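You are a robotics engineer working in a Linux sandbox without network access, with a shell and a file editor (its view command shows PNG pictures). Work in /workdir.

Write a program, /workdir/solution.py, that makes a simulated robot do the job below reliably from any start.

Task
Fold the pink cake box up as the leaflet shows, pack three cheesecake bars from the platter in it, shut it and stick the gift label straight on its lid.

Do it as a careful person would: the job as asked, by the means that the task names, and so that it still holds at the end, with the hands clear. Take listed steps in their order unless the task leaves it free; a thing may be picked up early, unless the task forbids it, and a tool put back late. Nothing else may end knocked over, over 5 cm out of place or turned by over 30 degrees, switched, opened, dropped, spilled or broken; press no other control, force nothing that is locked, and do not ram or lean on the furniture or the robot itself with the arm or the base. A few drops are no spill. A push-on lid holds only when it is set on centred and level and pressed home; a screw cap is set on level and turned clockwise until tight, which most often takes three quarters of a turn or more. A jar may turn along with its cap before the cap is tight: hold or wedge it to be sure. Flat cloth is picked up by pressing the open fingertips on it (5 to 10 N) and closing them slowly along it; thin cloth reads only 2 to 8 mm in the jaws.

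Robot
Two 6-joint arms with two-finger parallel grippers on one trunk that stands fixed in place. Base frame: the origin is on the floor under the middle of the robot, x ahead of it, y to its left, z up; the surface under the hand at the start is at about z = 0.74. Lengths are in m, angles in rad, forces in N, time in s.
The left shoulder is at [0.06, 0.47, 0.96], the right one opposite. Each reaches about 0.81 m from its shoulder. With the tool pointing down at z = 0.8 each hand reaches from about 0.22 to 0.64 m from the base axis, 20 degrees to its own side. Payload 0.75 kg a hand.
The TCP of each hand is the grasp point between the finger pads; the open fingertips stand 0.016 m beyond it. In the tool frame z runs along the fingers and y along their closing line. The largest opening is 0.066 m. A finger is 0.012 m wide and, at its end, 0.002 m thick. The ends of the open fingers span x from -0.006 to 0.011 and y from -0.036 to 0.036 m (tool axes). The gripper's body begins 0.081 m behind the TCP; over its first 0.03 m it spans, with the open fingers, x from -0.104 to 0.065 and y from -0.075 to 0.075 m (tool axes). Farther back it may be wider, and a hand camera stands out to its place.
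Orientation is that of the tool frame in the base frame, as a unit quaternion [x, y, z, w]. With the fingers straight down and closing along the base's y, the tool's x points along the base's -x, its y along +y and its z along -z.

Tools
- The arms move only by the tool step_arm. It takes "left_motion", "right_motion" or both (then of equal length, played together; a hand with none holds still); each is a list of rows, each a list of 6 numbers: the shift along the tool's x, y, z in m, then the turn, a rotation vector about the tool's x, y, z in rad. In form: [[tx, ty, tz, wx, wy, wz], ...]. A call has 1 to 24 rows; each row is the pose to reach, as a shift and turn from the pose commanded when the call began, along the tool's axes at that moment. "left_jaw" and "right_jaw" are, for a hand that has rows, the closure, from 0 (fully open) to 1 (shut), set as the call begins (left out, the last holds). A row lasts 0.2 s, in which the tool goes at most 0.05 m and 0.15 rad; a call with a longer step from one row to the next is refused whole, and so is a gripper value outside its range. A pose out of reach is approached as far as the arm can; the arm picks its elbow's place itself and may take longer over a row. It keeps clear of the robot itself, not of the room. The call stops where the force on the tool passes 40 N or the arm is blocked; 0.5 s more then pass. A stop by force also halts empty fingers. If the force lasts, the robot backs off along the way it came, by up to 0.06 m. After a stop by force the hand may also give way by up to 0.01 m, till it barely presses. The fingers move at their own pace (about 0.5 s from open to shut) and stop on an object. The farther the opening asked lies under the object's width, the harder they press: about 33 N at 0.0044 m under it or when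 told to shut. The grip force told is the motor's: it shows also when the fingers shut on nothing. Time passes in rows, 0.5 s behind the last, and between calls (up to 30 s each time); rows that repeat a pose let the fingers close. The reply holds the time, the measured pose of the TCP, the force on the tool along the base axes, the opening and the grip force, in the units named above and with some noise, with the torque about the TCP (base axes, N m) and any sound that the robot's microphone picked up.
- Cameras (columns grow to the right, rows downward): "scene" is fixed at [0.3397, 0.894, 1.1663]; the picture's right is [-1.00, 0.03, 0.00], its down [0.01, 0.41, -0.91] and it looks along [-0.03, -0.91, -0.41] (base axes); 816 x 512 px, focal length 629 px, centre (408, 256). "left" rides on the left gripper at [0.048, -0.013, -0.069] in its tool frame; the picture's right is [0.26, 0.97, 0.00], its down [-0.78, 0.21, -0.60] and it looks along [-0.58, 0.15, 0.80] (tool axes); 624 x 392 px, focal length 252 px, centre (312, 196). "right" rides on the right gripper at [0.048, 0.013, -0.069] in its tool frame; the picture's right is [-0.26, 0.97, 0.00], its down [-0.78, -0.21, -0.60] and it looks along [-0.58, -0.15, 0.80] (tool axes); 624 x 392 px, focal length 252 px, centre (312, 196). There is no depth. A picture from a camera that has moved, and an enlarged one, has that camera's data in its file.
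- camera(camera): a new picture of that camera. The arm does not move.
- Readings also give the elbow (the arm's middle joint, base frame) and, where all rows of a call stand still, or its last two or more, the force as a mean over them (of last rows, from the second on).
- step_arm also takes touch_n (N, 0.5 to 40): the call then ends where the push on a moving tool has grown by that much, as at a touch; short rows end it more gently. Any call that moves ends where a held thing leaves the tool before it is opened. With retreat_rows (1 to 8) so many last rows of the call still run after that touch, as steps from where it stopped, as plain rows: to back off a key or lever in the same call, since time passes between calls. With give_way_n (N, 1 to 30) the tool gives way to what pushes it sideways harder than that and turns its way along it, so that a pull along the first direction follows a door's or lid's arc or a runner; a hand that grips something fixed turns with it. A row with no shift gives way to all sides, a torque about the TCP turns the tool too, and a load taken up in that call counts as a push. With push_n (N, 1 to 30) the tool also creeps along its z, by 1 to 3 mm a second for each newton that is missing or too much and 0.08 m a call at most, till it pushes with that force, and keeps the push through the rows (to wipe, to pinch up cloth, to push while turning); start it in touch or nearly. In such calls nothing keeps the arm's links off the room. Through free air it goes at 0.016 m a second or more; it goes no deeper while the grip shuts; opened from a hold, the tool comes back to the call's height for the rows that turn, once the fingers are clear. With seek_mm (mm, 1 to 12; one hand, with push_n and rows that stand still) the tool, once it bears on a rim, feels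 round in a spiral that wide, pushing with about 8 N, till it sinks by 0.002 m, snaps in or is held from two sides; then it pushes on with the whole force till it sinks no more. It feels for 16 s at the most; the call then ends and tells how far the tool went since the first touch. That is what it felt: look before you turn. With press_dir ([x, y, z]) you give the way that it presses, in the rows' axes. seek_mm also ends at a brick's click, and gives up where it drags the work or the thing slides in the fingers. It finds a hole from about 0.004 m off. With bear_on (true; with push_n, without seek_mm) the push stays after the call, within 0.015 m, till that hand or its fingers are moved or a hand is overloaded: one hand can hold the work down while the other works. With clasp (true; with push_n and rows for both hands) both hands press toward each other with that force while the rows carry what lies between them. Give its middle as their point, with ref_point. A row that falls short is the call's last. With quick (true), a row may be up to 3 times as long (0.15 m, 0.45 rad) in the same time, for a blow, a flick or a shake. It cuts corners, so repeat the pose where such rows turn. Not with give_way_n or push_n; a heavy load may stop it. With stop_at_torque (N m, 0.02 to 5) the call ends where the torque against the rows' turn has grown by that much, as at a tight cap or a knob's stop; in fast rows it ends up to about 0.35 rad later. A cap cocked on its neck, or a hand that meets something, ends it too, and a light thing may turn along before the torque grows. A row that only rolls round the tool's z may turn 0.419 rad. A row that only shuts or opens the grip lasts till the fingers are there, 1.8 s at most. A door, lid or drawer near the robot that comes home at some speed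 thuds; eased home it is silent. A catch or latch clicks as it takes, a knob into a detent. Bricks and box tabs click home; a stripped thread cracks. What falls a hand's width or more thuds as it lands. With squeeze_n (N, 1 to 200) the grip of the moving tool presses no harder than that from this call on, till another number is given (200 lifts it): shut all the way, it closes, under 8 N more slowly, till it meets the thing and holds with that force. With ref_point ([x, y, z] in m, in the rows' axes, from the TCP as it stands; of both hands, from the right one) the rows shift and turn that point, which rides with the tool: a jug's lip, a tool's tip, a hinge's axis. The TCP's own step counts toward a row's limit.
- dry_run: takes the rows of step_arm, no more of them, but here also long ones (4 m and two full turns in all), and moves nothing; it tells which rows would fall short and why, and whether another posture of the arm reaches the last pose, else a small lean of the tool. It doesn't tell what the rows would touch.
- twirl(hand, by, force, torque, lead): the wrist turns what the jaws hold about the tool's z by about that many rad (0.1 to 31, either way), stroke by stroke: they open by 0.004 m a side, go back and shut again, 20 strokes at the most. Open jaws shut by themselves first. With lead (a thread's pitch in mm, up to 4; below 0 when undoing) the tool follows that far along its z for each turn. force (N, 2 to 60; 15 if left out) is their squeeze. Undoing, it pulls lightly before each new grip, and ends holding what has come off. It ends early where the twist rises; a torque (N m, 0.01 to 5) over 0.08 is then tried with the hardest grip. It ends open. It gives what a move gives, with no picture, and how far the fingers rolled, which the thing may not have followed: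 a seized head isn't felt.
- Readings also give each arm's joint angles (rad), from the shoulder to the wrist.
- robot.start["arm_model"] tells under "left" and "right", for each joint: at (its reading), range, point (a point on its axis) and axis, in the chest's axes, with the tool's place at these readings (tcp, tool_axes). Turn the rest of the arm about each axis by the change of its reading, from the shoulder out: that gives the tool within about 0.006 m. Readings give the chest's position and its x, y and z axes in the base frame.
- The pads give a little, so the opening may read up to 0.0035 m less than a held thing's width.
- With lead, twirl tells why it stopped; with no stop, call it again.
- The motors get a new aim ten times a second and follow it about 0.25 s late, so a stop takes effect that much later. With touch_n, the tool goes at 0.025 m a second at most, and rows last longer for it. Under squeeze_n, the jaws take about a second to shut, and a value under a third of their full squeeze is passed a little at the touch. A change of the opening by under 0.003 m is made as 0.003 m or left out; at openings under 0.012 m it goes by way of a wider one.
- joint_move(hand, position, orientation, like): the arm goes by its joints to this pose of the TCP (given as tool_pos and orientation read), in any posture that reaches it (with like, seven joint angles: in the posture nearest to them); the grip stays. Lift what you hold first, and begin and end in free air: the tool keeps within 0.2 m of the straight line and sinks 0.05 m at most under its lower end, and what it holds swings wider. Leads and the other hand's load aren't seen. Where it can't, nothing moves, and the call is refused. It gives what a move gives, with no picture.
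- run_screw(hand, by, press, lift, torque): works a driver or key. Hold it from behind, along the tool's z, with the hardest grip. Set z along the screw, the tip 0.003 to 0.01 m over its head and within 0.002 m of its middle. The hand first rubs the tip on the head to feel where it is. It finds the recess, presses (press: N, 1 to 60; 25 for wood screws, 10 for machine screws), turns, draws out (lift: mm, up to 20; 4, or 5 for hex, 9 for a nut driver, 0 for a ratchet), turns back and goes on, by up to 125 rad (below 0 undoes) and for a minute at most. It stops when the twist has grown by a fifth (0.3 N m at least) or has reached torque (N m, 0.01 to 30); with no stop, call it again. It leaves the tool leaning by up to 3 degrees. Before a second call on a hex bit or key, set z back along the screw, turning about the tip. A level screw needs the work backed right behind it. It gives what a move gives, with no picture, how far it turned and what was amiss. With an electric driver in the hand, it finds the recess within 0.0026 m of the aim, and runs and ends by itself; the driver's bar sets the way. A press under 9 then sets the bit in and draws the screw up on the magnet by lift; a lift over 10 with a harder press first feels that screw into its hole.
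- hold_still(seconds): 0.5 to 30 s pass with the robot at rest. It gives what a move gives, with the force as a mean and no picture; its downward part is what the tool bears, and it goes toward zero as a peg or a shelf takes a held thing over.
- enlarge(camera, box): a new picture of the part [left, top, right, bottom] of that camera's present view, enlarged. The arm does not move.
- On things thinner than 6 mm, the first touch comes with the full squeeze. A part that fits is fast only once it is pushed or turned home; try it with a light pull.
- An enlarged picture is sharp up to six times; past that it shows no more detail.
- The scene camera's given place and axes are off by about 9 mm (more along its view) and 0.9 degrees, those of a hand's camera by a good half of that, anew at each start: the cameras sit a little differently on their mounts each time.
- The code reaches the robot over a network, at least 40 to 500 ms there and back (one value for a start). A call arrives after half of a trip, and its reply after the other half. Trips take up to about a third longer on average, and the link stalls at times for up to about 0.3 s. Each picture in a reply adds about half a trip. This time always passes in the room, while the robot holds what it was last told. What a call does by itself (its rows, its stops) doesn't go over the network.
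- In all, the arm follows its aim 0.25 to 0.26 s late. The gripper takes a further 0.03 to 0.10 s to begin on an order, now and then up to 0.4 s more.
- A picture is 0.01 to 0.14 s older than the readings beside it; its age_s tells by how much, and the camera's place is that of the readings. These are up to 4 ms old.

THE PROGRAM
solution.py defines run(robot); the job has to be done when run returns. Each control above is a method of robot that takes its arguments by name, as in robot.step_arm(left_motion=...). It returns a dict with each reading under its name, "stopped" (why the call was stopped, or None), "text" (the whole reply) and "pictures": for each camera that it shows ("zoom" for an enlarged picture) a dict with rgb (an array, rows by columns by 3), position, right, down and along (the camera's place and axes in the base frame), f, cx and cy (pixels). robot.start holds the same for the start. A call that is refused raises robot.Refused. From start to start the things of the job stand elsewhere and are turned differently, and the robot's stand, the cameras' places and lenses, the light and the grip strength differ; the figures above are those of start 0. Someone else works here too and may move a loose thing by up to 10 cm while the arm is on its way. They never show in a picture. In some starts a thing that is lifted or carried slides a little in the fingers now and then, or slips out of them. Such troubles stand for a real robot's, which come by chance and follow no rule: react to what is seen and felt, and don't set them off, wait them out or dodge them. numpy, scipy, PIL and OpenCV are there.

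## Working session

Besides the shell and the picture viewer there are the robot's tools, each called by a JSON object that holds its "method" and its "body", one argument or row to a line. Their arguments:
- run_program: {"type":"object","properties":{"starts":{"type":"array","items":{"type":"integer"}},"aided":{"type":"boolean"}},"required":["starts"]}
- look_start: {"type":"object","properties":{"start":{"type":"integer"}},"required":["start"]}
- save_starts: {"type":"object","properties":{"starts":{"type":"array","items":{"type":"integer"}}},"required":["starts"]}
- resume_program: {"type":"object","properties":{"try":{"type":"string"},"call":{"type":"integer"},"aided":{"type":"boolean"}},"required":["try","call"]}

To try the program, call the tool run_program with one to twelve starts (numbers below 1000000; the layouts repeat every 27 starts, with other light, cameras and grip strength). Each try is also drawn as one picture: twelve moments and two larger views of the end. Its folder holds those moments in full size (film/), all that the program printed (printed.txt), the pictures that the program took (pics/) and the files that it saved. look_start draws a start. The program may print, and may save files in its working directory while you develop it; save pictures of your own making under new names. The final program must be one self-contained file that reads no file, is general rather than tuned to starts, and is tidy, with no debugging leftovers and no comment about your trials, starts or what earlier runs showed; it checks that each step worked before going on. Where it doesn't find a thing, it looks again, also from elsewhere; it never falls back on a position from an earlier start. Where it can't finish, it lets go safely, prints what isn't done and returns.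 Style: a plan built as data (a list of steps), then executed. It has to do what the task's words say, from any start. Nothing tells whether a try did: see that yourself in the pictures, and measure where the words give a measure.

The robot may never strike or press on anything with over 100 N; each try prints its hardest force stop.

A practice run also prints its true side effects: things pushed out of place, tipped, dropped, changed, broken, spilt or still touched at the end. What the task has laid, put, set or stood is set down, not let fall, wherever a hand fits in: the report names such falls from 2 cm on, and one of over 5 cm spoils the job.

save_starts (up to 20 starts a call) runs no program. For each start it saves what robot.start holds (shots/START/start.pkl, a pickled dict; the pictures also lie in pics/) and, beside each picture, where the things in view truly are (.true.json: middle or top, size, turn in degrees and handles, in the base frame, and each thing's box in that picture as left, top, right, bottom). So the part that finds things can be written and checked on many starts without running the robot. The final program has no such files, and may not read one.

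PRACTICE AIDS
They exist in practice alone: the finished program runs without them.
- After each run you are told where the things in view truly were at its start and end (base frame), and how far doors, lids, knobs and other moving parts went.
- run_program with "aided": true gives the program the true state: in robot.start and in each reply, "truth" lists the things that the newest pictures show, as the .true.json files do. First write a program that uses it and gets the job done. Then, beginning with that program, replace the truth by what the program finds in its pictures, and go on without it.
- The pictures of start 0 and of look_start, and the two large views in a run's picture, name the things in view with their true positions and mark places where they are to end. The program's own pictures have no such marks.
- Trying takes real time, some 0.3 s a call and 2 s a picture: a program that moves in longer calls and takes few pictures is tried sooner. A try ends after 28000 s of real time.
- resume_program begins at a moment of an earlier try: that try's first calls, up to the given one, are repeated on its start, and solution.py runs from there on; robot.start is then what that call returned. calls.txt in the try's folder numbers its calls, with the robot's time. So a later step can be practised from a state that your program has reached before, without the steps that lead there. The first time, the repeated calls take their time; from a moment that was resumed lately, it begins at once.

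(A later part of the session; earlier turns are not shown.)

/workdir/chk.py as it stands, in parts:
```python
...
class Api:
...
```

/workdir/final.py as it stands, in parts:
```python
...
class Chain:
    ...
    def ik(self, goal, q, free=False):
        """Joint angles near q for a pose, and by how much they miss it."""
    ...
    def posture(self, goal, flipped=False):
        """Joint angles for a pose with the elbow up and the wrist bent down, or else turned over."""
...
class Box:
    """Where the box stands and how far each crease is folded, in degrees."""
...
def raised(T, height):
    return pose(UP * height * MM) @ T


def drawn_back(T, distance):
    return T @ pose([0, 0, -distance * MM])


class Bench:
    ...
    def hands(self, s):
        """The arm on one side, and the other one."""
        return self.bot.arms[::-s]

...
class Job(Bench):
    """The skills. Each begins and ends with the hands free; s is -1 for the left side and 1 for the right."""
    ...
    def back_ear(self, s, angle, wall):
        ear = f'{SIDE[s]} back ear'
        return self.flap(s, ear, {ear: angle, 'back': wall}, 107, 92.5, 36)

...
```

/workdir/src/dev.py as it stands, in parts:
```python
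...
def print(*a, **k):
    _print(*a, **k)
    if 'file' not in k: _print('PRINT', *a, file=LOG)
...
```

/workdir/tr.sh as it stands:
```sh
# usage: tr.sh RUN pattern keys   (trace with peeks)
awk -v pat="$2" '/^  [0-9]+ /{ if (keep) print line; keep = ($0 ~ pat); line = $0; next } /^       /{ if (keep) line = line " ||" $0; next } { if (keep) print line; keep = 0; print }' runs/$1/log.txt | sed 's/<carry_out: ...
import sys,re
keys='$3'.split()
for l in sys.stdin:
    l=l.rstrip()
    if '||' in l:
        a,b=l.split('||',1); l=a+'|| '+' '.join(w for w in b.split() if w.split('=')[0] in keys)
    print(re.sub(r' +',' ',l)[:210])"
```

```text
truly, at the end (base frame, m): gift label middle [0.288, -0.389, 0.815], turned -75.0 degrees; label feeder middle [0.325, -0.379, 0.777], turned -75.0 degrees; pink cake box left wall top middle [0.392, 0.108, 0.805], turned to 86.6 degrees (shut 90.0, open 0.0); pink cake box left outer wall middle [0.392, 0.111, 0.773], turned to 89.6 degrees (shut 90.0, open 0.0); pink cake box left lid wing middle [0.394, 0.1, 0.781], turned to 89.0 degrees (shut 90.0, open 0.0); pink cake box left inner wall middle [0.393, 0.104, 0.774], turned to 92.7 degrees (shut 90.0, open 0.0); pink cake box right wall top middle [0.408, -0.072, 0.804], turned to 92.8 degrees (shut 90.0, open 0.0); platter middle [0.402, 0.381, 0.743], turned 135.0 degrees; pink cake box right outer wall middle [0.408, -0.075, 0.773], turned to 89.6 degrees (shut 90.0, open 0.0); pink cake box right lid wing middle [0.408, -0.064, 0.781], turned to 88.4 degrees (shut 90.0, open 0.0); pink cake box right inner wall middle [0.408, -0.069, 0.773], turned to 87.1 degrees (shut 90.0, open 0.0); pink cake box lid middle [0.401, 0.018, 0.804], turned to 89.7 degrees (shut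 90.0, open 0.0); pink cake box tuck flap middle [0.347, 0.013, 0.775], turned to 89.9 degrees (shut 90.0, open 0.0); pink cake box front wall middle [0.344, 0.013, 0.773], turned to 89.5 degrees (shut 90.0, open 0.0); pink cake box back wall middle [0.456, 0.023, 0.773], turned to 90.9 degrees (shut 90.0, open 0.0)
truly, parts that move: pink cake box right back ear turns from 90 (shut) to 0 (open) degrees: 0 at the start, -24.7 to 140.4 on the way, 89.5 at the end; pink cake box back wall turns from 90 (shut) to 0 (open) degrees: -0 at the start, -0.5 to 146.9 on the way, 90.9 at the end; pink cake box right lid wing turns from 90 (shut) to 0 (open) degrees: 0 at the start, 0 to 156.7 on the way, 88.4 at the end; pink cake box right outer wall turns from 90 (shut) to 0 (open) degrees: -0 at the start, -0.2 to 90.4 on the way, 89.6 at the end; pink cake box lid turns from 90 (shut) to 0 (open) degrees: -0 at the start, -16.6 to 91.5 on the way, 89.7 at the end; pink cake box right wall top turns from 90 (shut) to 0 (open) degrees: 0 at the start, -3.4 to 94.1 on the way, 92.8 at the end; pink cake box right inner wall turns from 90 (shut) to 0 (open) degrees: 0 at the start, -0.1 to 110.8 on the way, 87.1 at the end; pink cake box left back ear turns from 90 (shut) to 0 (open) degrees: 0 at the start, -25 to 142.7 on the way, 89.5 at the end
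latch the left wall: the tabs did not click
stick the label on: a move fell short: out of reach
stick the label on: a move fell short: out of reach
stick the label on: a move fell short: out of reach
FAILED 24 stick the label on it did not work in 3 tries
END step 24 t=2480 real 3714 | F=90 B=91 lid=90 T=90 LFE=90 LBE=90 LW=89 LO=90 LT=87 LI=93 RFE=90 RBE=90 RW=88 RO=90 RT=93 RI=87 | 0.349 -0.011 -89 tilt 0

start 11: the program ran to its end; ended at 2135 s after 1456 calls; force stops 0; side effects: none; picture: runs/084_start11/film.png
truly, at the start (base frame, m): pink cake box middle [0.348, -0.013, 0.741], turned -92.0 degrees; cheesecake bar middle [0.357, 0.469, 0.758], turned 18.0 degrees; pink cake box inside top [0.352, -0.013, 0.743], turned -92.0 degrees; cheesecake bar middle [0.401, 0.319, 0.758], turned 19.0 degrees; cheesecake bar middle [0.379, 0.394, 0.758], turned 14.0 degrees; gift label middle [0.408, -0.407, 0.815], turned -116.0 degrees; pink cake box right outer wall middle [0.344, -0.138, 0.741], turned to -0.0 degrees (shut 90.0, open 0.0); pink cake box right wall top middle [0.343, -0.173, 0.741], turned to 0.0 degrees (shut 90.0, open 0.0); pink cake box right back ear middle [0.431, -0.131, 0.741], turned to 0.0 degrees (shut 90.0, open 0.0); pink cake box right front ear middle [0.258, -0.125, 0.741], turned to -0.0 degrees (shut 90.0, open 0.0); pink cake box back wall middle [0.436, -0.016, 0.741], turned to -0.0 degrees (shut 90.0, open 0.0); pink cake box front wall middle [0.26, -0.01, 0.741], turned to 0.0 degrees (shut 90.0, open 0.0); pink cake box right inner wall middle [0.342, -0.207, 0.741], turned to 0.0 degrees (shut 90.0, open 0.0); pink cake box right lid wing middle [0.519, -0.124, 0.741], turned to 0.0 degrees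 (shut 90.0, open 0.0); pink cake box lid middle [0.522, -0.019, 0.741], turned to -0.0 degrees (shut 90.0, open 0.0); pink cake box left outer wall middle [0.352, 0.112, 0.741], turned to -0.0 degrees (shut 90.0, open 0.0)
truly, at the end (base frame, m): pink cake box middle [0.396, 0.026, 0.741], turned -91.0 degrees; gift label middle [0.397, -0.003, 0.804], turned -93.0 degrees; pink cake box left wall top middle [0.398, 0.116, 0.804], turned to 92.1 degrees (shut 90.0, open 0.0); pink cake box left outer wall middle [0.398, 0.119, 0.773], turned to 89.6 degrees (shut 90.0, open 0.0); pink cake box right wall top middle [0.395, -0.065, 0.805], turned to 81.3 degrees (shut 90.0, open 0.0); pink cake box left lid wing middle [0.399, 0.108, 0.779], turned to 89.0 degrees (shut 90.0, open 0.0); pink cake box left inner wall middle [0.398, 0.112, 0.773], turned to 87.2 degrees (shut 90.0, open 0.0); platter middle [0.379, 0.394, 0.743], turned 16.0 degrees; pink cake box right outer wall middle [0.395, -0.068, 0.773], turned to 89.6 degrees (shut 90.0, open 0.0); pink cake box right inner wall middle [0.395, -0.061, 0.775], turned to 98.0 degrees (shut 90.0, open 0.0); label feeder middle [0.442, -0.423, 0.777], turned -116.0 degrees; pink cake box lid middle [0.397, 0.026, 0.802], turned to 91.1 degrees (shut 90.0, open 0.0); pink cake box front wall middle [0.339, 0.027, 0.773], turned to 89.2 degrees (shut 90.0, open 0.0); pink cake box back wall middle [0.452, 0.025, 0.773], turned to 91.2 degrees (shut 90.0, open 0.0)
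truly, parts that move: pink cake box right outer wall turns from 90 (shut) to 0 (open) degrees: -0 at the start, -0.2 to 90.4 on the way, 89.6 at the end; pink cake box right wall top turns from 90 (shut) to 0 (open) degrees: 0 at the start, -3.6 to 86.5 on the way, 81.3 at the end; pink cake box right back ear turns from 90 (shut) to 0 (open) degrees: 0 at the start, -23.8 to 139.2 on the way, 89.5 at the end; pink cake box right front ear turns from 90 (shut) to 0 (open) degrees: -0 at the start, -35.6 to 141.4 on the way, 89.5 at the end; pink cake box back wall turns from 90 (shut) to 0 (open) degrees: -0 at the start, -0.4 to 146.6 on the way, 91.2 at the end; pink cake box front wall turns from 90 (shut) to 0 (open) degrees: 0 at the start, 0 to 150.3 on the way, 89.2 at the end; pink cake box right inner wall turns from 90 (shut) to 0 (open) degrees: 0 at the start, 0 to 109.5 on the way, 98 at the end; pink cake box right lid wing turns from 90 (shut) to 0 (open) degrees: 0 at the start, 0 to 161.3 on the way, 89.1 at the end
END step 25 t=2135 real 3317 | F=89 B=91 lid=91 T=90 LFE=90 LBE=90 LW=89 LO=90 LT=92 LI=87 RFE=90 RBE=90 RW=89 RO=90 RT=81 RI=98 | 0.396 0.026 -91 tilt 0
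```

View /workdir/runs/084_start5/film.png

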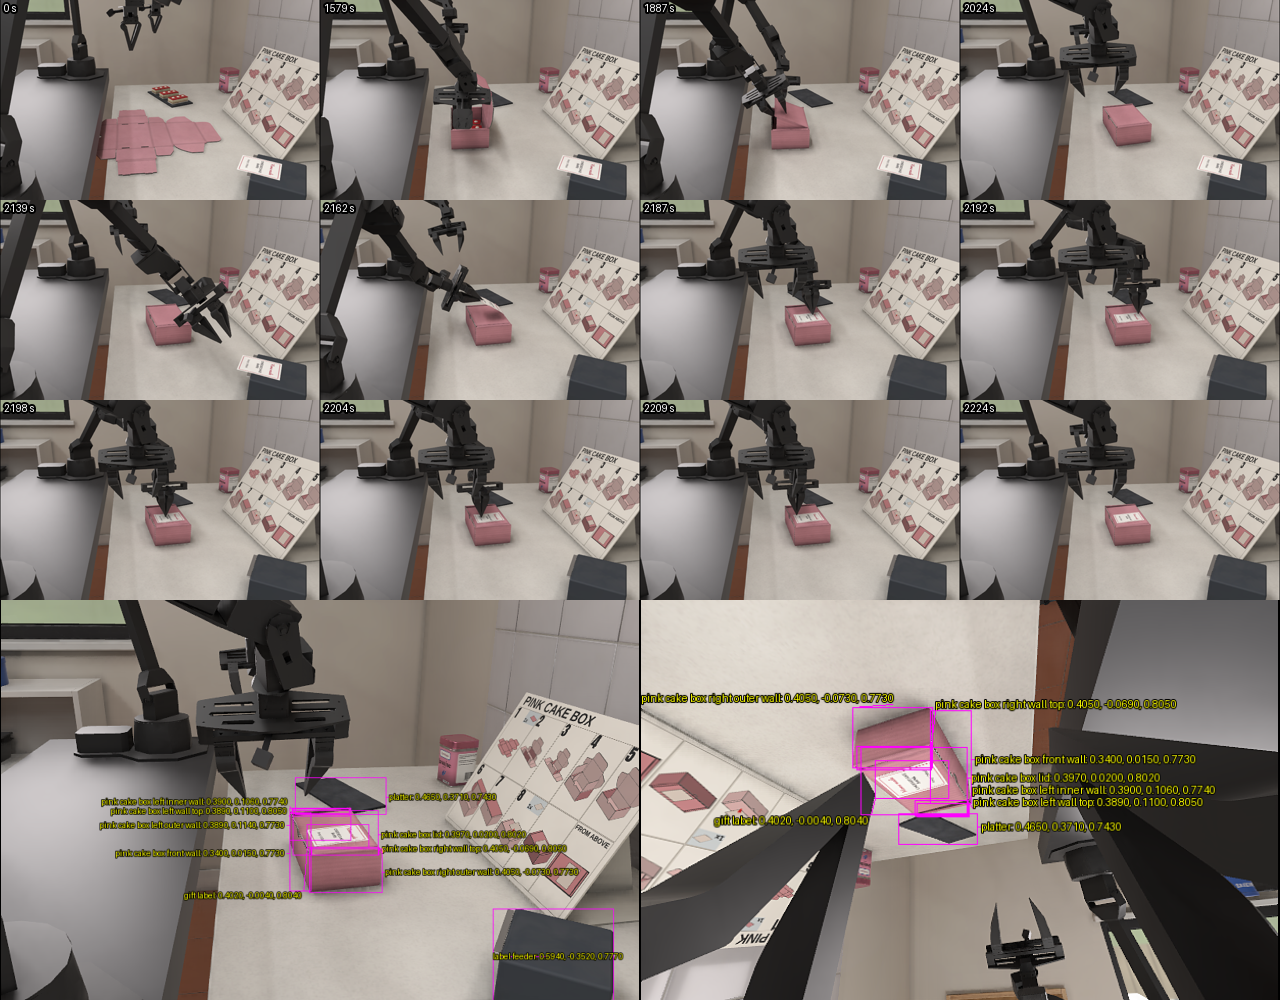

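```bash
cd /workdir; for s in 0 2 9; do echo "--- $s"; grep -n -B7 -A9 -m1 'passed its limit' runs/084_start$s/log.txt | cut -c1-190; done; echo; for s in 3 4 5 6 7 8 10 11; do echo $s; awk '/next 7:/{f=1} f&&/take_back_ear/{print} /next 8:/{exit}' runs/084_start$s/log.txt | tail -3 | cut -c1-120; done
```

```text
--- 0
402-  360 join take_back_ear:1238<fold_back_ear:1254
403-  361 join take_back_ear:1238<fold_back_ear:1254
404-  362 join take_back_ear:1238<fold_back_ear:1254
405-  363 step take_back_ear:1238<fold_back_ear:1254 R[186.9  85.3 164.6] F[ 0 -3  0] w66.0
406-  364 step take_back_ear:1239<fold_back_ear:1254 R[153.9  79.7  72. ] F[ 1 -3  0] w39.9
407-  365 step take_back_ear:1239<fold_back_ear:1254 R[153.8  80.2  71.6] F[ 1 -1  2] w39.9
408-  366 step take_back_ear:1239<fold_back_ear:1254 R[153.5  77.6  72.9] F[0 0 1] w39.9
409:  367 step take_back_ear:1240<fold_back_ear:1254 R[137.6  89.3  69. ] F[-1  0  1] w39.9 stops so far: 1, the hardest at 48 N stopped in row 4 (right hand): the force on the tool passed i
410-  368 join take_back_ear:1240<fold_back_ear:1254 stops so far: 1, the hardest at 48 N
411-  369 join take_back_ear:1240<fold_back_ear:1254 stops so far: 1, the hardest at 48 N
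412-  370 step take_back_ear:1240<fold_back_ear:1254 L[-148.7  -27.9    2.8] F[ 4  2 17] w0.0 stops so far: 1, the hardest at 48 N
413-PRINT fold the right back ear: a move fell short: stopped in row 4 (right hand): the force on the tool passed its limit at 48 N (the readings are from after the stop); the commanded pose
414-  371 join withdraw:966<carry_out:1648 stops so far: 1, the hardest at 48 N
415-  372 step withdraw:970<carry_out:1648 R[138.2  88.8  68.3] F[ 3 -2  2] w66.0 stops so far: 1, the hardest at 48 N
416-  373 step withdraw:971<carry_out:1648 R[183.   96.1 111.1] F[ 0  4 -1] w66.0 stops so far: 1, the hardest at 48 N
417-  374 step withdraw:972<carry_out:1648 R[182.9  95.3 130. ] F[ 0  0 -2] w66.0 stops so far: 1, the hardest at 48 N
418-  375 join withdraw:966<carry_out:1648 stops so far: 1, the hardest at 48 N
--- 2
447-  404 join take_back_ear:1238<fold_back_ear:1254
448-  405 join take_back_ear:1238<fold_back_ear:1254
449-  406 join take_back_ear:1238<fold_back_ear:1254
450-  407 step take_back_ear:1238<fold_back_ear:1254 R[187.7  86.5 163.7] F[ 0 -3  0] w65.8
451-  408 step take_back_ear:1239<fold_back_ear:1254 R[156.3  76.7  70.7] F[ 1 -1  1] w39.6
452-  409 step take_back_ear:1239<fold_back_ear:1254 R[154.5  78.4  68.7] F[ 1 -1  1] w39.6
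453-  410 step take_back_ear:1239<fold_back_ear:1254 R[154.5  78.5  68.1] F[ 1 -2  2] w39.6
454:  411 step take_back_ear:1240<fold_back_ear:1254 R[152.1  83.9  68.2] F[-1  0  2] w39.6 stops so far: 1, the hardest at 50 N stopped in row 4 (right hand): the force on the tool passed i
455-  412 join take_back_ear:1240<fold_back_ear:1254 stops so far: 1, the hardest at 50 N
456-  413 join take_back_ear:1240<fold_back_ear:1254 stops so far: 1, the hardest at 50 N
457-  414 step take_back_ear:1240<fold_back_ear:1254 L[-148.2  -27.     2.8] F[-3  0 23] w0.0 stops so far: 1, the hardest at 50 N
458-PRINT fold the right back ear: a move fell short: stopped in row 4 (right hand): the force on the tool passed its limit at 50 N (the readings are from after the stop); the commanded pose
459-  415 join withdraw:966<carry_out:1648 stops so far: 1, the hardest at 50 N
460-  416 step withdraw:970<carry_out:1648 R[152.4  83.1  68.6] F[ 0 -1  1] w65.8 stops so far: 1, the hardest at 50 N
461-  417 step withdraw:971<carry_out:1648 R[196.9  94.8 116. ] F[ 0  1 -2] w65.8 stops so far: 1, the hardest at 50 N
462-  418 step withdraw:972<carry_out:1648 R[197.   93.8 128.3] F[ 0  0 -2] w65.8 stops so far: 1, the hardest at 50 N
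463-  419 join withdraw:966<carry_out:1648 stops so far: 1, the hardest at 50 N
--- 9
404-  361 join take_back_ear:1238<fold_back_ear:1254
405-  362 join take_back_ear:1238<fold_back_ear:1254
406-  363 join take_back_ear:1238<fold_back_ear:1254
407-  364 step take_back_ear:1238<fold_back_ear:1254 R[188.6  82.2 161.1] F[ 0 -1  0] w65.9
408-  365 step take_back_ear:1239<fold_back_ear:1254 R[156.7  74.9  69.7] F[ 0 -2  2] w40.2
409-  366 step take_back_ear:1239<fold_back_ear:1254 R[155.1  76.1  69.8] F[ 1 -1  1] w40.2
410-  367 step take_back_ear:1239<fold_back_ear:1254 R[154.9  76.4  70.2] F[ 1 -1  1] w40.2
411:  368 step take_back_ear:1240<fold_back_ear:1254 R[139.5  86.3  69.1] F[-2  2  0] w40.2 stops so far: 1, the hardest at 51 N stopped in row 4 (right hand): the force on the tool passed i
412-  369 join take_back_ear:1240<fold_back_ear:1254 stops so far: 1, the hardest at 51 N
413-  370 join take_back_ear:1240<fold_back_ear:1254 stops so far: 1, the hardest at 51 N
414-  371 step take_back_ear:1240<fold_back_ear:1254 L[-147.5  -27.4    3. ] F[-1  0 23] w0.0 stops so far: 1, the hardest at 51 N
415-PRINT fold the right back ear: a move fell short: stopped in row 4 (right hand): the force on the tool passed its limit at 51 N (the readings are from after the stop); the commanded pose
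416-  372 join withdraw:966<carry_out:1648 stops so far: 1, the hardest at 51 N
417-  373 step withdraw:970<carry_out:1648 R[140.1  85.1  68.4] F[ 2 -2  1] w65.9 stops so far: 1, the hardest at 51 N
418-  374 step withdraw:971<carry_out:1648 R[184.4  93.7 114. ] F[ 0  3 -1] w65.9 stops so far: 1, the hardest at 51 N
419-  375 step withdraw:972<carry_out:1648 R[184.9  92.1 129.4] F[ 1  0 -1] w65.9 stops so far: 1, the hardest at 51 N
420-  376 join withdraw:966<carry_out:1648 stops so far: 1, the hardest at 51 N

3
  350 step take_back_ear:1239<fold_back_ear:1254 R[153.2  75.1  70.3] F[1 0 0] w40.0
  351 step take_back_ear:1240<fold_back_ear:1254 R[106.1  58.6  37.9] F[ 0 -1  2] w40.0
  352 step pinch:1122<take_back_ear:1241 R[105.9  61.4  37.9] F[2 0 2] w1.8
4
  415 step take_back_ear:1239<fold_back_ear:1254 R[153.3  73.2  72.1] F[ 0 -1  0] w39.9
  416 step take_back_ear:1240<fold_back_ear:1254 R[128.5  89.7  65. ] F[ 4 -3 11] w39.9
  417 step pinch:1122<take_back_ear:1241 R[103.5  62.3  40.5] F[ 0 -2  2] w1.8
5
  371 step take_back_ear:1239<fold_back_ear:1254 R[154.   79.7  71.6] F[0 1 1] w40.0
  372 step take_back_ear:1240<fold_back_ear:1254 R[106.8  59.4  35.5] F[ 1 -2  1] w40.0
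  373 step pinch:1122<take_back_ear:1241 R[106.6  62.1  35.7] F[1 0 1] w1.8
6
  353 step take_back_ear:1239<fold_back_ear:1254 R[153.3  75.6  70.9] F[0 1 1] w40.0
  354 step take_back_ear:1240<fold_back_ear:1254 R[108.3  58.7  37.7] F[ 2 -2  0] w40.0
  355 step pinch:1122<take_back_ear:1241 R[107.8  61.7  37.3] F[ 1 -1  2] w1.8
7
  340 step take_back_ear:1239<fold_back_ear:1254 R[151.6  74.4  71.8] F[0 0 0] w40.0
  341 step take_back_ear:1240<fold_back_ear:1254 R[111.  62.  38.] F[ 1 -2  1] w40.0
  342 step pinch:1122<take_back_ear:1241 R[110.1  63.7  38.6] F[ 2 -1  1] w1.9
8
  342 step take_back_ear:1239<fold_back_ear:1254 R[154.   76.3  71.4] F[0 0 1] w40.0
  343 step take_back_ear:1240<fold_back_ear:1254 R[109.   58.6  38.1] F[ 0 -2  2] w40.0
  344 step pinch:1122<take_back_ear:1241 R[108.9  61.1  38.5] F[ 2 -1  2] w1.8
10
  410 step take_back_ear:1239<fold_back_ear:1254 R[154.6  77.6  71.3] F[ 0 -3  1] w40.0
  411 step take_back_ear:1240<fold_back_ear:1254 R[105.   65.6  36.6] F[ 1 -1  1] w40.0
  412 step pinch:1122<take_back_ear:1241 R[104.9  65.1  36.6] F[ 3 -3  3] w1.8
11
  348 step take_back_ear:1239<fold_back_ear:1254 R[152.6  77.7  67.9] F[ 0  1 -1] w39.6
  349 step take_back_ear:1240<fold_back_ear:1254 R[109.7  62.2  40.4] F[ 1 -3  2] w39.6
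  350 step pinch:1122<take_back_ear:1241 R[109.5  64.3  40.5] F[ 3 -2  1] w1.7
```

```bash
cd /workdir && cat > /tmp/ear.py <<'E'
import sys; sys.path.insert(0,'/workdir')
import chk
from final import *
np.set_printoptions(suppress=True,linewidth=200)
job=Job(chk.Api())
for place,wall,ear in (((0.346,0,-89),82,-9),((0.346,0,-90),89,-9),((0.341,-0.044,-90),80,-4),((0.356,0,-86),82,-9),((0.34,-0.05,-90),86,-9)):
  job.box=Box(*place)
  for s in (1,-1):
    if s<0: job.box=Box(0.348,0.035,-92)
    arm=job.hands(s)[0]
    g=job.back_ear(s,ear,wall)
    q=arm.chain.posture(raised(drawn_back(g,100),70),True)[0]; print(place,wall,ear,s,q.round(2))
    for d in (60,45,30,15,0):
        q,e=arm.chain.ik(drawn_back(g,d),q); print('    ',d,q.round(2),round(e,4))
    for a in (0,20,40,60,90,120,135,144):
        q,e=arm.chain.ik(job.back_ear(s,a,90),q); print('    a',a,q.round(2),round(e,4))
    if place!=(0.346,0,-89): break
E
python3 /tmp/ear.py; ls runs/084_start0 | head -20; grep -n "367\|366" runs/084_start0/calls.txt | cut -c1-300
```

```text
(0.346, 0, -89) 82 -9 1 [ 0.27  0.48  1.7  -2.09 -1.25  1.22]
     60 [ 0.34  0.68  1.72 -1.96 -1.1   1.03] 0.0
     45 [ 0.37  0.7   1.71 -1.94 -1.08  1.02] 0.0
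     30 [ 0.4   0.73  1.7  -1.91 -1.05  1.01] 0.0
     15 [ 0.43  0.75  1.69 -1.89 -1.03  1.01] 0.0
     0 [ 0.45  0.78  1.67 -1.87 -1.01  1.  ] 0.0
    a 0 [ 0.5   0.67  1.89 -1.58 -0.8   0.74] 0.0
    a 20 [ 0.62  0.59  2.1  -0.95 -0.61  0.46] 0.0
    a 40 [ 0.8   0.55  2.19 -0.13 -0.55  0.06] 0.0
    a 60 [ 1.    0.57  2.14  0.71 -0.58 -0.34] 0.0
    a 90 [ 1.18  0.69  1.84  1.67 -0.84 -0.78] 0.0
    a 120 [ 1.21  0.91  1.35  2.16 -1.28 -0.93] 0.0
    a 135 [ 1.19  1.06  1.02  2.29 -1.55 -0.95] 0.0
    a 144 [ 1.16  1.19  0.76  2.35 -1.73 -0.96] 0.0
(0.346, 0, -89) 82 -9 -1 [ 0.19  0.48  1.7  -2.13 -1.31  1.18]
     60 [ 0.27  0.67  1.73 -2.02 -1.15  0.99] 0.0
     45 [ 0.29  0.69  1.73 -1.99 -1.13  0.98] 0.0
     30 [ 0.32  0.72  1.72 -1.97 -1.1   0.98] 0.0
     15 [ 0.35  0.74  1.72 -1.94 -1.08  0.97] 0.0
     0 [ 0.38  0.76  1.71 -1.91 -1.06  0.96] 0.0
    a 0 [ 0.42  0.65  1.93 -1.64 -0.85  0.71] 0.0
    a 20 [ 0.52  0.57  2.15 -1.05 -0.67  0.45] 0.0
    a 40 [ 0.71  0.53  2.27 -0.28 -0.6   0.12] 0.0
    a 60 [ 0.92  0.53  2.25  0.52 -0.61 -0.22] 0.0
    a 90 [ 1.14  0.63  1.99  1.54 -0.81 -0.67] 0.0
    a 120 [ 1.18  0.82  1.54  2.1  -1.2  -0.85] 0.0
    a 135 [ 1.16  0.95  1.26  2.26 -1.43 -0.87] 0.0
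    a 144 [ 1.13  1.04  1.06  2.34 -1.59 -0.87] 0.0
(0.346, 0, -90) 89 -9 1 [ 0.28  0.38  1.84 -2.04 -1.13  1.09]
     60 [ 0.36  0.6   1.85 -1.88 -0.99  0.87] 0.0
     45 [ 0.39  0.63  1.84 -1.85 -0.97  0.86] 0.0
     30 [ 0.42  0.66  1.82 -1.82 -0.95  0.85] 0.0
     15 [ 0.45  0.69  1.8  -1.8  -0.93  0.84] 0.0
     0 [ 0.48  0.72  1.78 -1.77 -0.91  0.83] 0.0
    a 0 [ 0.51  0.66  1.91 -1.55 -0.78  0.73] 0.0
    a 20 [ 0.63  0.58  2.12 -0.91 -0.61  0.43] 0.0
    a 40 [ 0.82  0.55  2.2  -0.09 -0.55  0.04] 0.0
    a 60 [ 1.01  0.57  2.14  0.75 -0.59 -0.36] 0.0
    a 90 [ 1.19  0.69  1.84  1.69 -0.86 -0.78] 0.0
    a 120 [ 1.21  0.91  1.34  2.17 -1.3  -0.92] 0.0
    a 135 [ 1.18  1.07  1.    2.3  -1.56 -0.94] 0.0
    a 144 [ 1.16  1.19  0.74  2.36 -1.74 -0.96] 0.0
(0.341, -0.044, -90) 80 -4 1 [ 0.17  0.38  1.87 -2.08 -1.23  1.19]
     60 [ 0.25  0.6   1.89 -1.93 -1.07  0.98] 0.0
     45 [ 0.28  0.62  1.88 -1.9  -1.05  0.97] 0.0
     30 [ 0.31  0.65  1.87 -1.87 -1.03  0.96] 0.0
     15 [ 0.34  0.67  1.86 -1.84 -1.    0.94] 0.0
     0 [ 0.37  0.7   1.85 -1.81 -0.98  0.94] 0.0
    a 0 [ 0.41  0.62  2.02 -1.58 -0.84  0.64] 0.0
    a 20 [ 0.53  0.54  2.23 -0.96 -0.68  0.38] 0.0
    a 40 [ 0.72  0.51  2.33 -0.2  -0.64  0.07] 0.0
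    a 60 [ 0.95  0.52  2.29  0.58 -0.65 -0.22] 0.0
    a 90 [ 1.15  0.62  2.02  1.57 -0.83 -0.64] 0.0
    a 120 [ 1.19  0.81  1.58  2.12 -1.21 -0.82] 0.0
    a 135 [ 1.16  0.93  1.31  2.28 -1.44 -0.83] 0.0
    a 144 [ 1.14  1.01  1.13  2.36 -1.59 -0.83] 0.0
(0.356, 0, -86) 82 -9 1 [ 0.27  0.56  1.55 -2.12 -1.32  1.25]
     60 [ 0.34  0.74  1.58 -2.03 -1.17  1.09] 0.0
     45 [ 0.36  0.76  1.57 -2.01 -1.14  1.08] 0.0
     30 [ 0.39  0.79  1.57 -1.98 -1.12  1.07] 0.0
     15 [ 0.42  0.81  1.56 -1.96 -1.1   1.07] 0.0
     0 [ 0.44  0.83  1.55 -1.94 -1.07  1.06] 0.0
    a 0 [ 0.48  0.71  1.79 -1.69 -0.84  0.82] 0.0
    a 20 [ 0.58  0.62  2.02 -1.12 -0.62  0.57] 0.0
    a 40 [ 0.75  0.57  2.14 -0.31 -0.52  0.16] 0.0
    a 60 [ 0.94  0.58  2.11  0.57 -0.54 -0.29] 0.0
    a 90 [ 1.14  0.69  1.84  1.6  -0.79 -0.78] 0.0
    a 120 [ 1.19  0.9   1.36  2.12 -1.23 -0.95] 0.0
    a 135 [ 1.17  1.06  1.02  2.26 -1.5  -0.98] 0.0
    a 144 [ 1.15  1.19  0.76  2.32 -1.68 -1.  ] 0.0
(0.34, -0.05, -90) 86 -9 1 [ 0.16  0.37  1.87 -2.1  -1.24  1.06]
     60 [ 0.24  0.59  1.9  -1.96 -1.08  0.85] 0.0
     45 [ 0.27  0.61  1.89 -1.93 -1.05  0.84] 0.0
     30 [ 0.3   0.64  1.88 -1.9  -1.03  0.83] 0.0
     15 [ 0.33  0.66  1.87 -1.86 -1.01  0.82] 0.0
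     0 [ 0.36  0.69  1.86 -1.83 -0.99  0.8 ] 0.0
    a 0 [ 0.4   0.61  2.03 -1.58 -0.84  0.63] 0.0
    a 20 [ 0.51  0.54  2.24 -0.97 -0.69  0.37] 0.0
    a 40 [ 0.71  0.5   2.34 -0.22 -0.65  0.08] 0.0
    a 60 [ 0.94  0.51  2.31  0.56 -0.66 -0.21] 0.0
    a 90 [ 1.15  0.61  2.04  1.55 -0.83 -0.62] 0.0
    a 120 [ 1.18  0.79  1.61  2.11 -1.2  -0.8 ] 0.0
    a 135 [ 1.16  0.91  1.34  2.28 -1.43 -0.82] 0.0
    a 144 [ 1.13  0.99  1.17  2.36 -1.57 -0.81] 0.0
calls.txt
film
film.png
log.txt
look0033.pkl
look0063.pkl
look0084.pkl
look0105.pkl
look0132.pkl
look0153.pkl
look0174.pkl
look0197.pkl
look0251.pkl
look0278.pkl
look0318.pkl
look0346.pkl
look0390.pkl
look0434.pkl
look0476.pkl
pics
366:366 586.8 s step_arm
367:367 588.3 s step_arm
```

```bash
cd /workdir && awk '/next 5:/{f=1} f' runs/084_start1/log.txt | head -32 | cut -c1-260; echo; sh tr.sh 084_start3 "step .*(latch_side)" "LO LT LI F B" | awk '/next 12:/{f=1} f' | head -64
```

```text
== call 239 t=411 next 5:fold the back wall | F=43 LI=23 RI=23 | 0.324 0.006 -89 tilt 0
  240 step seesaw:1190<fold_back_wall:1214 L[-254.4  -34.8  235.9] F[ 1  0 -1] w65.9
  241 join seesaw:1190<fold_back_wall:1214
  242 join seesaw:1190<fold_back_wall:1214
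  243 join seesaw:1190<fold_back_wall:1214
  244 join seesaw:1190<fold_back_wall:1214
  245 join seesaw:1190<fold_back_wall:1214
  246 join seesaw:1190<fold_back_wall:1214
  247 join seesaw:1190<fold_back_wall:1214
  248 join seesaw:1190<fold_back_wall:1214
  249 step seesaw:1190<fold_back_wall:1214 L[-179.3  115.6  226.8] F[-2 -3  1] w65.9
  250 step seesaw:1191<fold_back_wall:1214 L[-172.4  115.7  151.3] F[-1  1  0] w65.9
  251 step seesaw:1192<fold_back_wall:1214 R[ 30.6 -91.8  80.4] F[1 0 0] w0.0
  252 came has_moved:1038<glance:1045 right
  253 came has_moved:1038<glance:1045 scene
  254 step seesaw:1194<fold_back_wall:1214 R[ 30.7 -87.   41.5] F[0 0 1] w0.0
  255 step seesaw:1195<fold_back_wall:1214 R[  33.3 -100.7    5.5] F[-1  0  2] w0.0 right hand out of reach, approached as far as the arm can: row 6 (row 6: the arm would meet the robot's body; short by 0.006 m and 0.0 rad)
  256 join seesaw:1195<fold_back_wall:1214
PRINT fold the back wall: a move fell short: out of reach
  257 join withdraw:966<carry_out:1648
  258 step withdraw:970<carry_out:1648 L[-174.1  117.1  147. ] F[ 0 -2  1] w65.9
  259 step withdraw:971<carry_out:1648 L[-219.3  143.2  190.6] F[ 1  1 -2] w65.9
  260 step withdraw:972<carry_out:1648 L[-219.3  143.8  192. ] F[ 0  0 -2] w65.9
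  261 join withdraw:966<carry_out:1648
  262 step withdraw:970<carry_out:1648 R[  36.6 -102.6    4.4] F[ 1 -1  3] w0.0
  263 step withdraw:971<carry_out:1648 R[ 52.9 -84.3  67.9] F[-2  0 -2] w0.0
  264 step withdraw:972<carry_out:1648 R[ 53.5 -83.8 130.5] F[ 1  0 -1] w0.0
  265 step park:961<look:1024 R[249.9 -30.7 231.7] F[-1  2  0] w65.9
  266 step park:961<look:1024 L[-246.5  -42.   239.1] F[ 0  2 -1] w65.9
  267 join park:961<look:1024
  268 join park:961<look:1024
  269 join park:961<look:1024

== call 522 t=901 next 12:latch the left wall | F=89 B=83 lid=-4 LFE=86 LBE=84 LO=43 LT=42 LI=23 RFE=88 RBE=84 RI=22 | 0.338 -0.030 -86 tilt 0
LIFT right 1.2
 530 latch_side:1341 L[-287. -30.2 234.2] F[0 1 0] w66.0 || F=88.6 B=83.1 LO=42.8 LT=41.8 LI=22.9
 538 latch_side:1341 L[-215.9 -20.4 126.8] F[-1 -2 0] w66.0 || F=88.6 B=83.0 LO=42.8 LT=41.8 LI=22.9
 540 latch_side:1342 L[-180.9 -19. 75.7] F[-1 -1 0] w66.0 || F=88.6 B=83.0 LO=42.8 LT=41.8 LI=22.9
 542 latch_side:1342 L[-178.5 -21. 73.1] F[-1 -1 0] w66.0 || F=88.6 B=83.0 LO=42.8 LT=41.8 LI=22.9
 544 latch_side:1343 L[-96.6 -22.8 62.8] F[-2 -1 1] w66.0 || F=88.3 B=82.8 LO=71.2 LT=50.8 LI=41.4
 546 latch_side:1344 L[-80.6 -22.7 65.2] F[-3 -1 2] w66.0 || F=88.3 B=82.7 LO=73.4 LT=50.0 LI=42.2
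 548 latch_side:1345 L[-85. -24.7 63.8] F[1 2 0] w66.0 || F=88.3 B=82.7 LO=68.9 LT=51.7 LI=43.6
 550 latch_side:1346 L[-86.2 -24.5 63.3] F[ 2 0 -2] w49.9 || F=88.2 B=82.5 LO=75.9 LT=50.6 LI=41.9
 552 latch_side:1348 L[-74.2 -23.3 64.6] F[-4 -2 0] w50.1 || F=88.2 B=82.5 LO=90.2 LT=42.8 LI=34.3
 554 latch_side:1348 L[-73.7 -23.3 64.7] F[-4 0 1] w50.4 || F=88.2 B=82.5 LO=90.4 LT=42.5 LI=34.0
 556 latch_side:1348 L[-74.5 -22.9 64.1] F[-2 -1 2] w50.1 || F=88.2 B=82.5 LO=89.5 LT=43.9 LI=34.8
 558 latch_side:1348 L[-74.7 -22.6 63.8] F[-2 -1 1] w50.1 || F=88.2 B=82.5 LO=89.4 LT=44.1 LI=34.8
 560 latch_side:1348 L[-77.6 -19.8 57. ] F[-2 -1 1] w49.9 || F=88.2 B=82.5 LO=83.9 LT=54.4 LI=45.1
 562 latch_side:1348 L[-76.8 -19.7 56.8] F[-3 -2 1] w50.1 || F=88.2 B=82.5 LO=84.3 LT=54.2 LI=45.3
 564 latch_side:1348 L[-75.2 -20.1 57.1] F[-2 0 0] w50.1 || F=88.2 B=82.5 LO=86.5 LT=52.1 LI=44.7
 566 latch_side:1348 L[-72.3 -21. 52.4] F[-2 0 0] w49.9 || F=88.2 B=82.5 LO=88.2 LT=57.3 LI=48.1
 568 latch_side:1348 L[-72. -21.1 45.6] F[-2 -1 1] w49.9 || F=88.2 B=82.5 LO=87.2 LT=63.1 LI=54.3
 570 latch_side:1350 L[-74. -21.8 41.3] F[-2 -1 1] w49.9 || F=88.2 B=82.5 LO=85.5 LT=67.4 LI=59.5
 572 latch_side:1351 L[-76. -21.5 41. ] F[-2 -1 1] w40.9 || F=88.2 B=82.6 LO=87.3 LT=67.9 LI=64.2
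 574 latch_side:1350 L[-77.8 -22.1 39.1] F[4 2 0] w40.9 || F=88.2 B=82.6 LO=86.8 LT=69.5 LI=66.0
 576 latch_side:1351 L[-79.3 -22.5 39.1] F[2 1 1] w32.2 || F=88.2 B=82.6 LO=88.5 LT=70.6 LI=71.0
 578 latch_side:1350 L[-81.9 -23. 38.6] F[ 5 3 -1] w32.2 || F=88.2 B=82.6 LO=87.6 LT=71.2 LI=73.5
 580 latch_side:1351 L[-84.6 -22.9 38.3] F[ 2 0 -1] w21.9 || F=88.2 B=82.6 LO=88.6 LT=75.3 LI=80.8
 582 latch_side:1352 L[-84.8 -23.1 30.5] F[-1 -1 2] w21.4 || F=88.2 B=83.2 LO=88.8 LT=82.1 LI=80.0
 584 latch_side:1353 L[-87.1 -23. 30.4] F[6 2 1] w15.2 || F=88.2 B=83.6 LO=89.1 LT=77.1 LI=93.1
 586 pinch:1122<latch_side:1354 L[-90.1 -23.1 31.2] F[3 0 1] w8.3 || F=87.7 B=83.6 LO=89.9 LT=71.9 LI=108.2
 588 latch_side:1355 L[-90. -23. 31.2] F[ 2 0 -1] w8.5 || F=87.7 B=83.6 LO=89.9 LT=71.9 LI=108.2
 590 latch_side:1357 L[-89.3 -22.6 30.4] F[-7 -4 18] w8.7 || F=87.7 B=83.6 LO=90.4 LT=76.2 LI=104.0
 592 latch_side:1357 L[-89.7 -21.5 22.1] F[-5 -3 17] w9.2 || F=87.7 B=83.6 LO=90.2 LT=79.8 LI=100.6
 594 latch_side:1357 L[-89.5 -20.8 13.8] F[-6 -3 16] w9.2 || F=87.9 B=87.6 LO=90.0 LT=79.8 LI=100.5
 596 latch_side:1358 L[-89.8 -20.5 12.6] F[5 3 0] w8.7 || F=87.9 B=87.6 LO=89.7 LT=79.8 LI=100.5
 598 latch_side:1359 L[-92. -21.7 11.1] F[2 1 0] w29.9 || F=87.9 B=87.7 LO=89.6 LT=79.0 LI=100.3
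 600 latch_side:1360 L[-91.8 -21.4 93.5] F[ 0 0 -1] w29.9 || F=87.9 B=87.7 LO=89.6 LT=79.0 LI=100.3
 602 park:961<latch_side:1361 L[-284.7 -26.7 233.3] F[2 1 1] w29.9 || F=87.9 B=87.7 LO=89.6 LT=79.0 LI=100.3
 611 park:961<latch_side:1361 L[-284.2 -28.2 232.7] F[ 0 0 -1] w65.8 || F=88.0 B=87.9 LO=89.6 LT=79.0 LI=100.3
 613 hover:1051<latch_side:1363 L[-280.6 -25.7 232.1] F[-2 -1 0] w0.0 || F=88.0 B=87.9 LO=89.6 LT=79.0 LI=100.3
 615 hover:1051<latch_side:1363 L[-86.7 -6.8 113. ] F[-2 0 -1] w0.0 || F=88.1 B=87.9 LO=89.6 LT=79.0 LI=100.3
 617 hover:1053<latch_side:1363 L[-86. -6.5 80.4] F[0 0 1] w0.0 || F=88.1 B=87.9 LO=89.6 LT=79.0 LI=100.3
 619 hover:1053<latch_side:1363 L[-86.5 -6.9 78.7] F[ 0 -1 1] w0.0 || F=88.1 B=87.9 LO=89.6 LT=79.0 LI=100.3
 621 hover:1053<latch_side:1363 L[-89.3 -9. 76.4] F[-2 0 1] w0.0 || F=88.1 B=87.9 LO=89.6 LT=79.0 LI=100.3
 623 latch_side:1365 L[-86.2 -8. 69.3] F[0 0 1] w0.0 || F=88.1 B=87.9 LO=89.6 LT=79.0 LI=100.3
 625 latch_side:1365 L[-86.4 -8.2 66.9] F[ 1 0 14] w0.0 || F=88.1 B=88.0 LO=90.3 LT=79.1 LI=100.1
 627 latch_side:1365 L[-86.5 -8.3 66.3] F[ 2 1 23] w0.0 || F=88.1 B=88.0 LO=90.0 LT=87.8 LI=92.6
 629 let_go:1073<latch_side:1366 L[-86.9 -8.4 66.2] F[2 0 5] w0.0 || F=88.1 B=88.0 LO=89.5 LT=88.2 LI=91.2
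 631 let_go:1074<latch_side:1366 L[-85.7 -9.6 107.1] F[ 0 0 -1] w0.0 || F=88.1 B=88.0 LO=89.5 LT=88.2 LI=91.2
 633 park:961<latch_side:1367 L[-283.3 -32.1 234.1] F[1 0 0] w65.8 || F=88.1 B=88.0 LO=89.5 LT=88.2 LI=91.2
 635 park:961<latch_side:1367 L[-281.8 -29.5 233.6] F[1 1 1] w65.8 || F=88.1 B=88.0 LO=89.5 LT=88.2 LI=91.2
 637 let_go:1073<latch_side:1368 R[ 51.6 -23.7 3.2] F[2 0 5] w0.0 || F=88.1 B=88.0 LO=89.5 LT=88.2 LI=91.2
 639 let_go:1074<latch_side:1368 R[ 49.4 -21.4 115.9] F[ 0 0 -1] w0.0 || F=88.1 B=88.0 LO=89.5 LT=88.1 LI=91.2
PRINT latch the left wall: the tabs did not click
LOOK 650 3322/0.82 3321/0.82 cpu 2.8 err [ 5.8 -0.9 0.2] LT-47 LI-25 RFE+8 RBE+4 || F=88 B=88 LO=90 LT=88 LI=91
LIFT right 1.0
 659 latch_side:1341 L[-284.7 -35.7 234.2] F[1 0 0] w65.8 || F=88.1 B=88.0 LO=89.5 LT=88.1 LI=91.2
 667 latch_side:1341 L[-212.4 -22.3 129.9] F[-1 -1 0] w65.8 || F=88.2 B=88.1 LO=89.5 LT=88.1 LI=91.2
 669 latch_side:1342 L[-178.3 -20.8 77.1] F[-1 0 2] w65.8 || F=88.2 B=88.1 LO=89.5 LT=88.1 LI=91.2
 671 latch_side:1342 L[-176.6 -21.2 74.2] F[-1 -1 0] w65.8 || F=88.2 B=88.1 LO=89.5 LT=88.1 LI=91.2
 673 latch_side:1342 L[-176.7 -21.3 74. ] F[ 0 -1 0] w65.8 || F=88.2 B=88.1 LO=89.5 LT=88.1 LI=91.2
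 675 latch_side:1343 L[-98.2 -23.1 58.9] F[-2 -1 1] w65.8 || F=88.2 B=88.1 LO=89.5 LT=88.1 LI=91.2
 677 latch_side:1344 L[-82.3 -24. 61.3] F[-2 -2 1] w65.8 || F=88.2 B=88.1 LO=89.5 LT=88.1 LI=91.2
 679 latch_side:1345 L[-88.7 -23.1 59.4] F[ 2 0 -2] w65.8 || F=88.2 B=88.1 LO=89.5 LT=88.1 LI=91.2
 681 latch_side:1346 L[-88.8 -22.6 59.8] F[ 2 2 -1] w49.9 || F=88.2 B=88.1 LO=89.5 LT=88.1 LI=91.2
 683 latch_side:1348 L[-76. -22.4 62.1] F[-2 -1 1] w49.9 || F=88.2 B=88.1 LO=89.5 LT=88.1 LI=91.2
```

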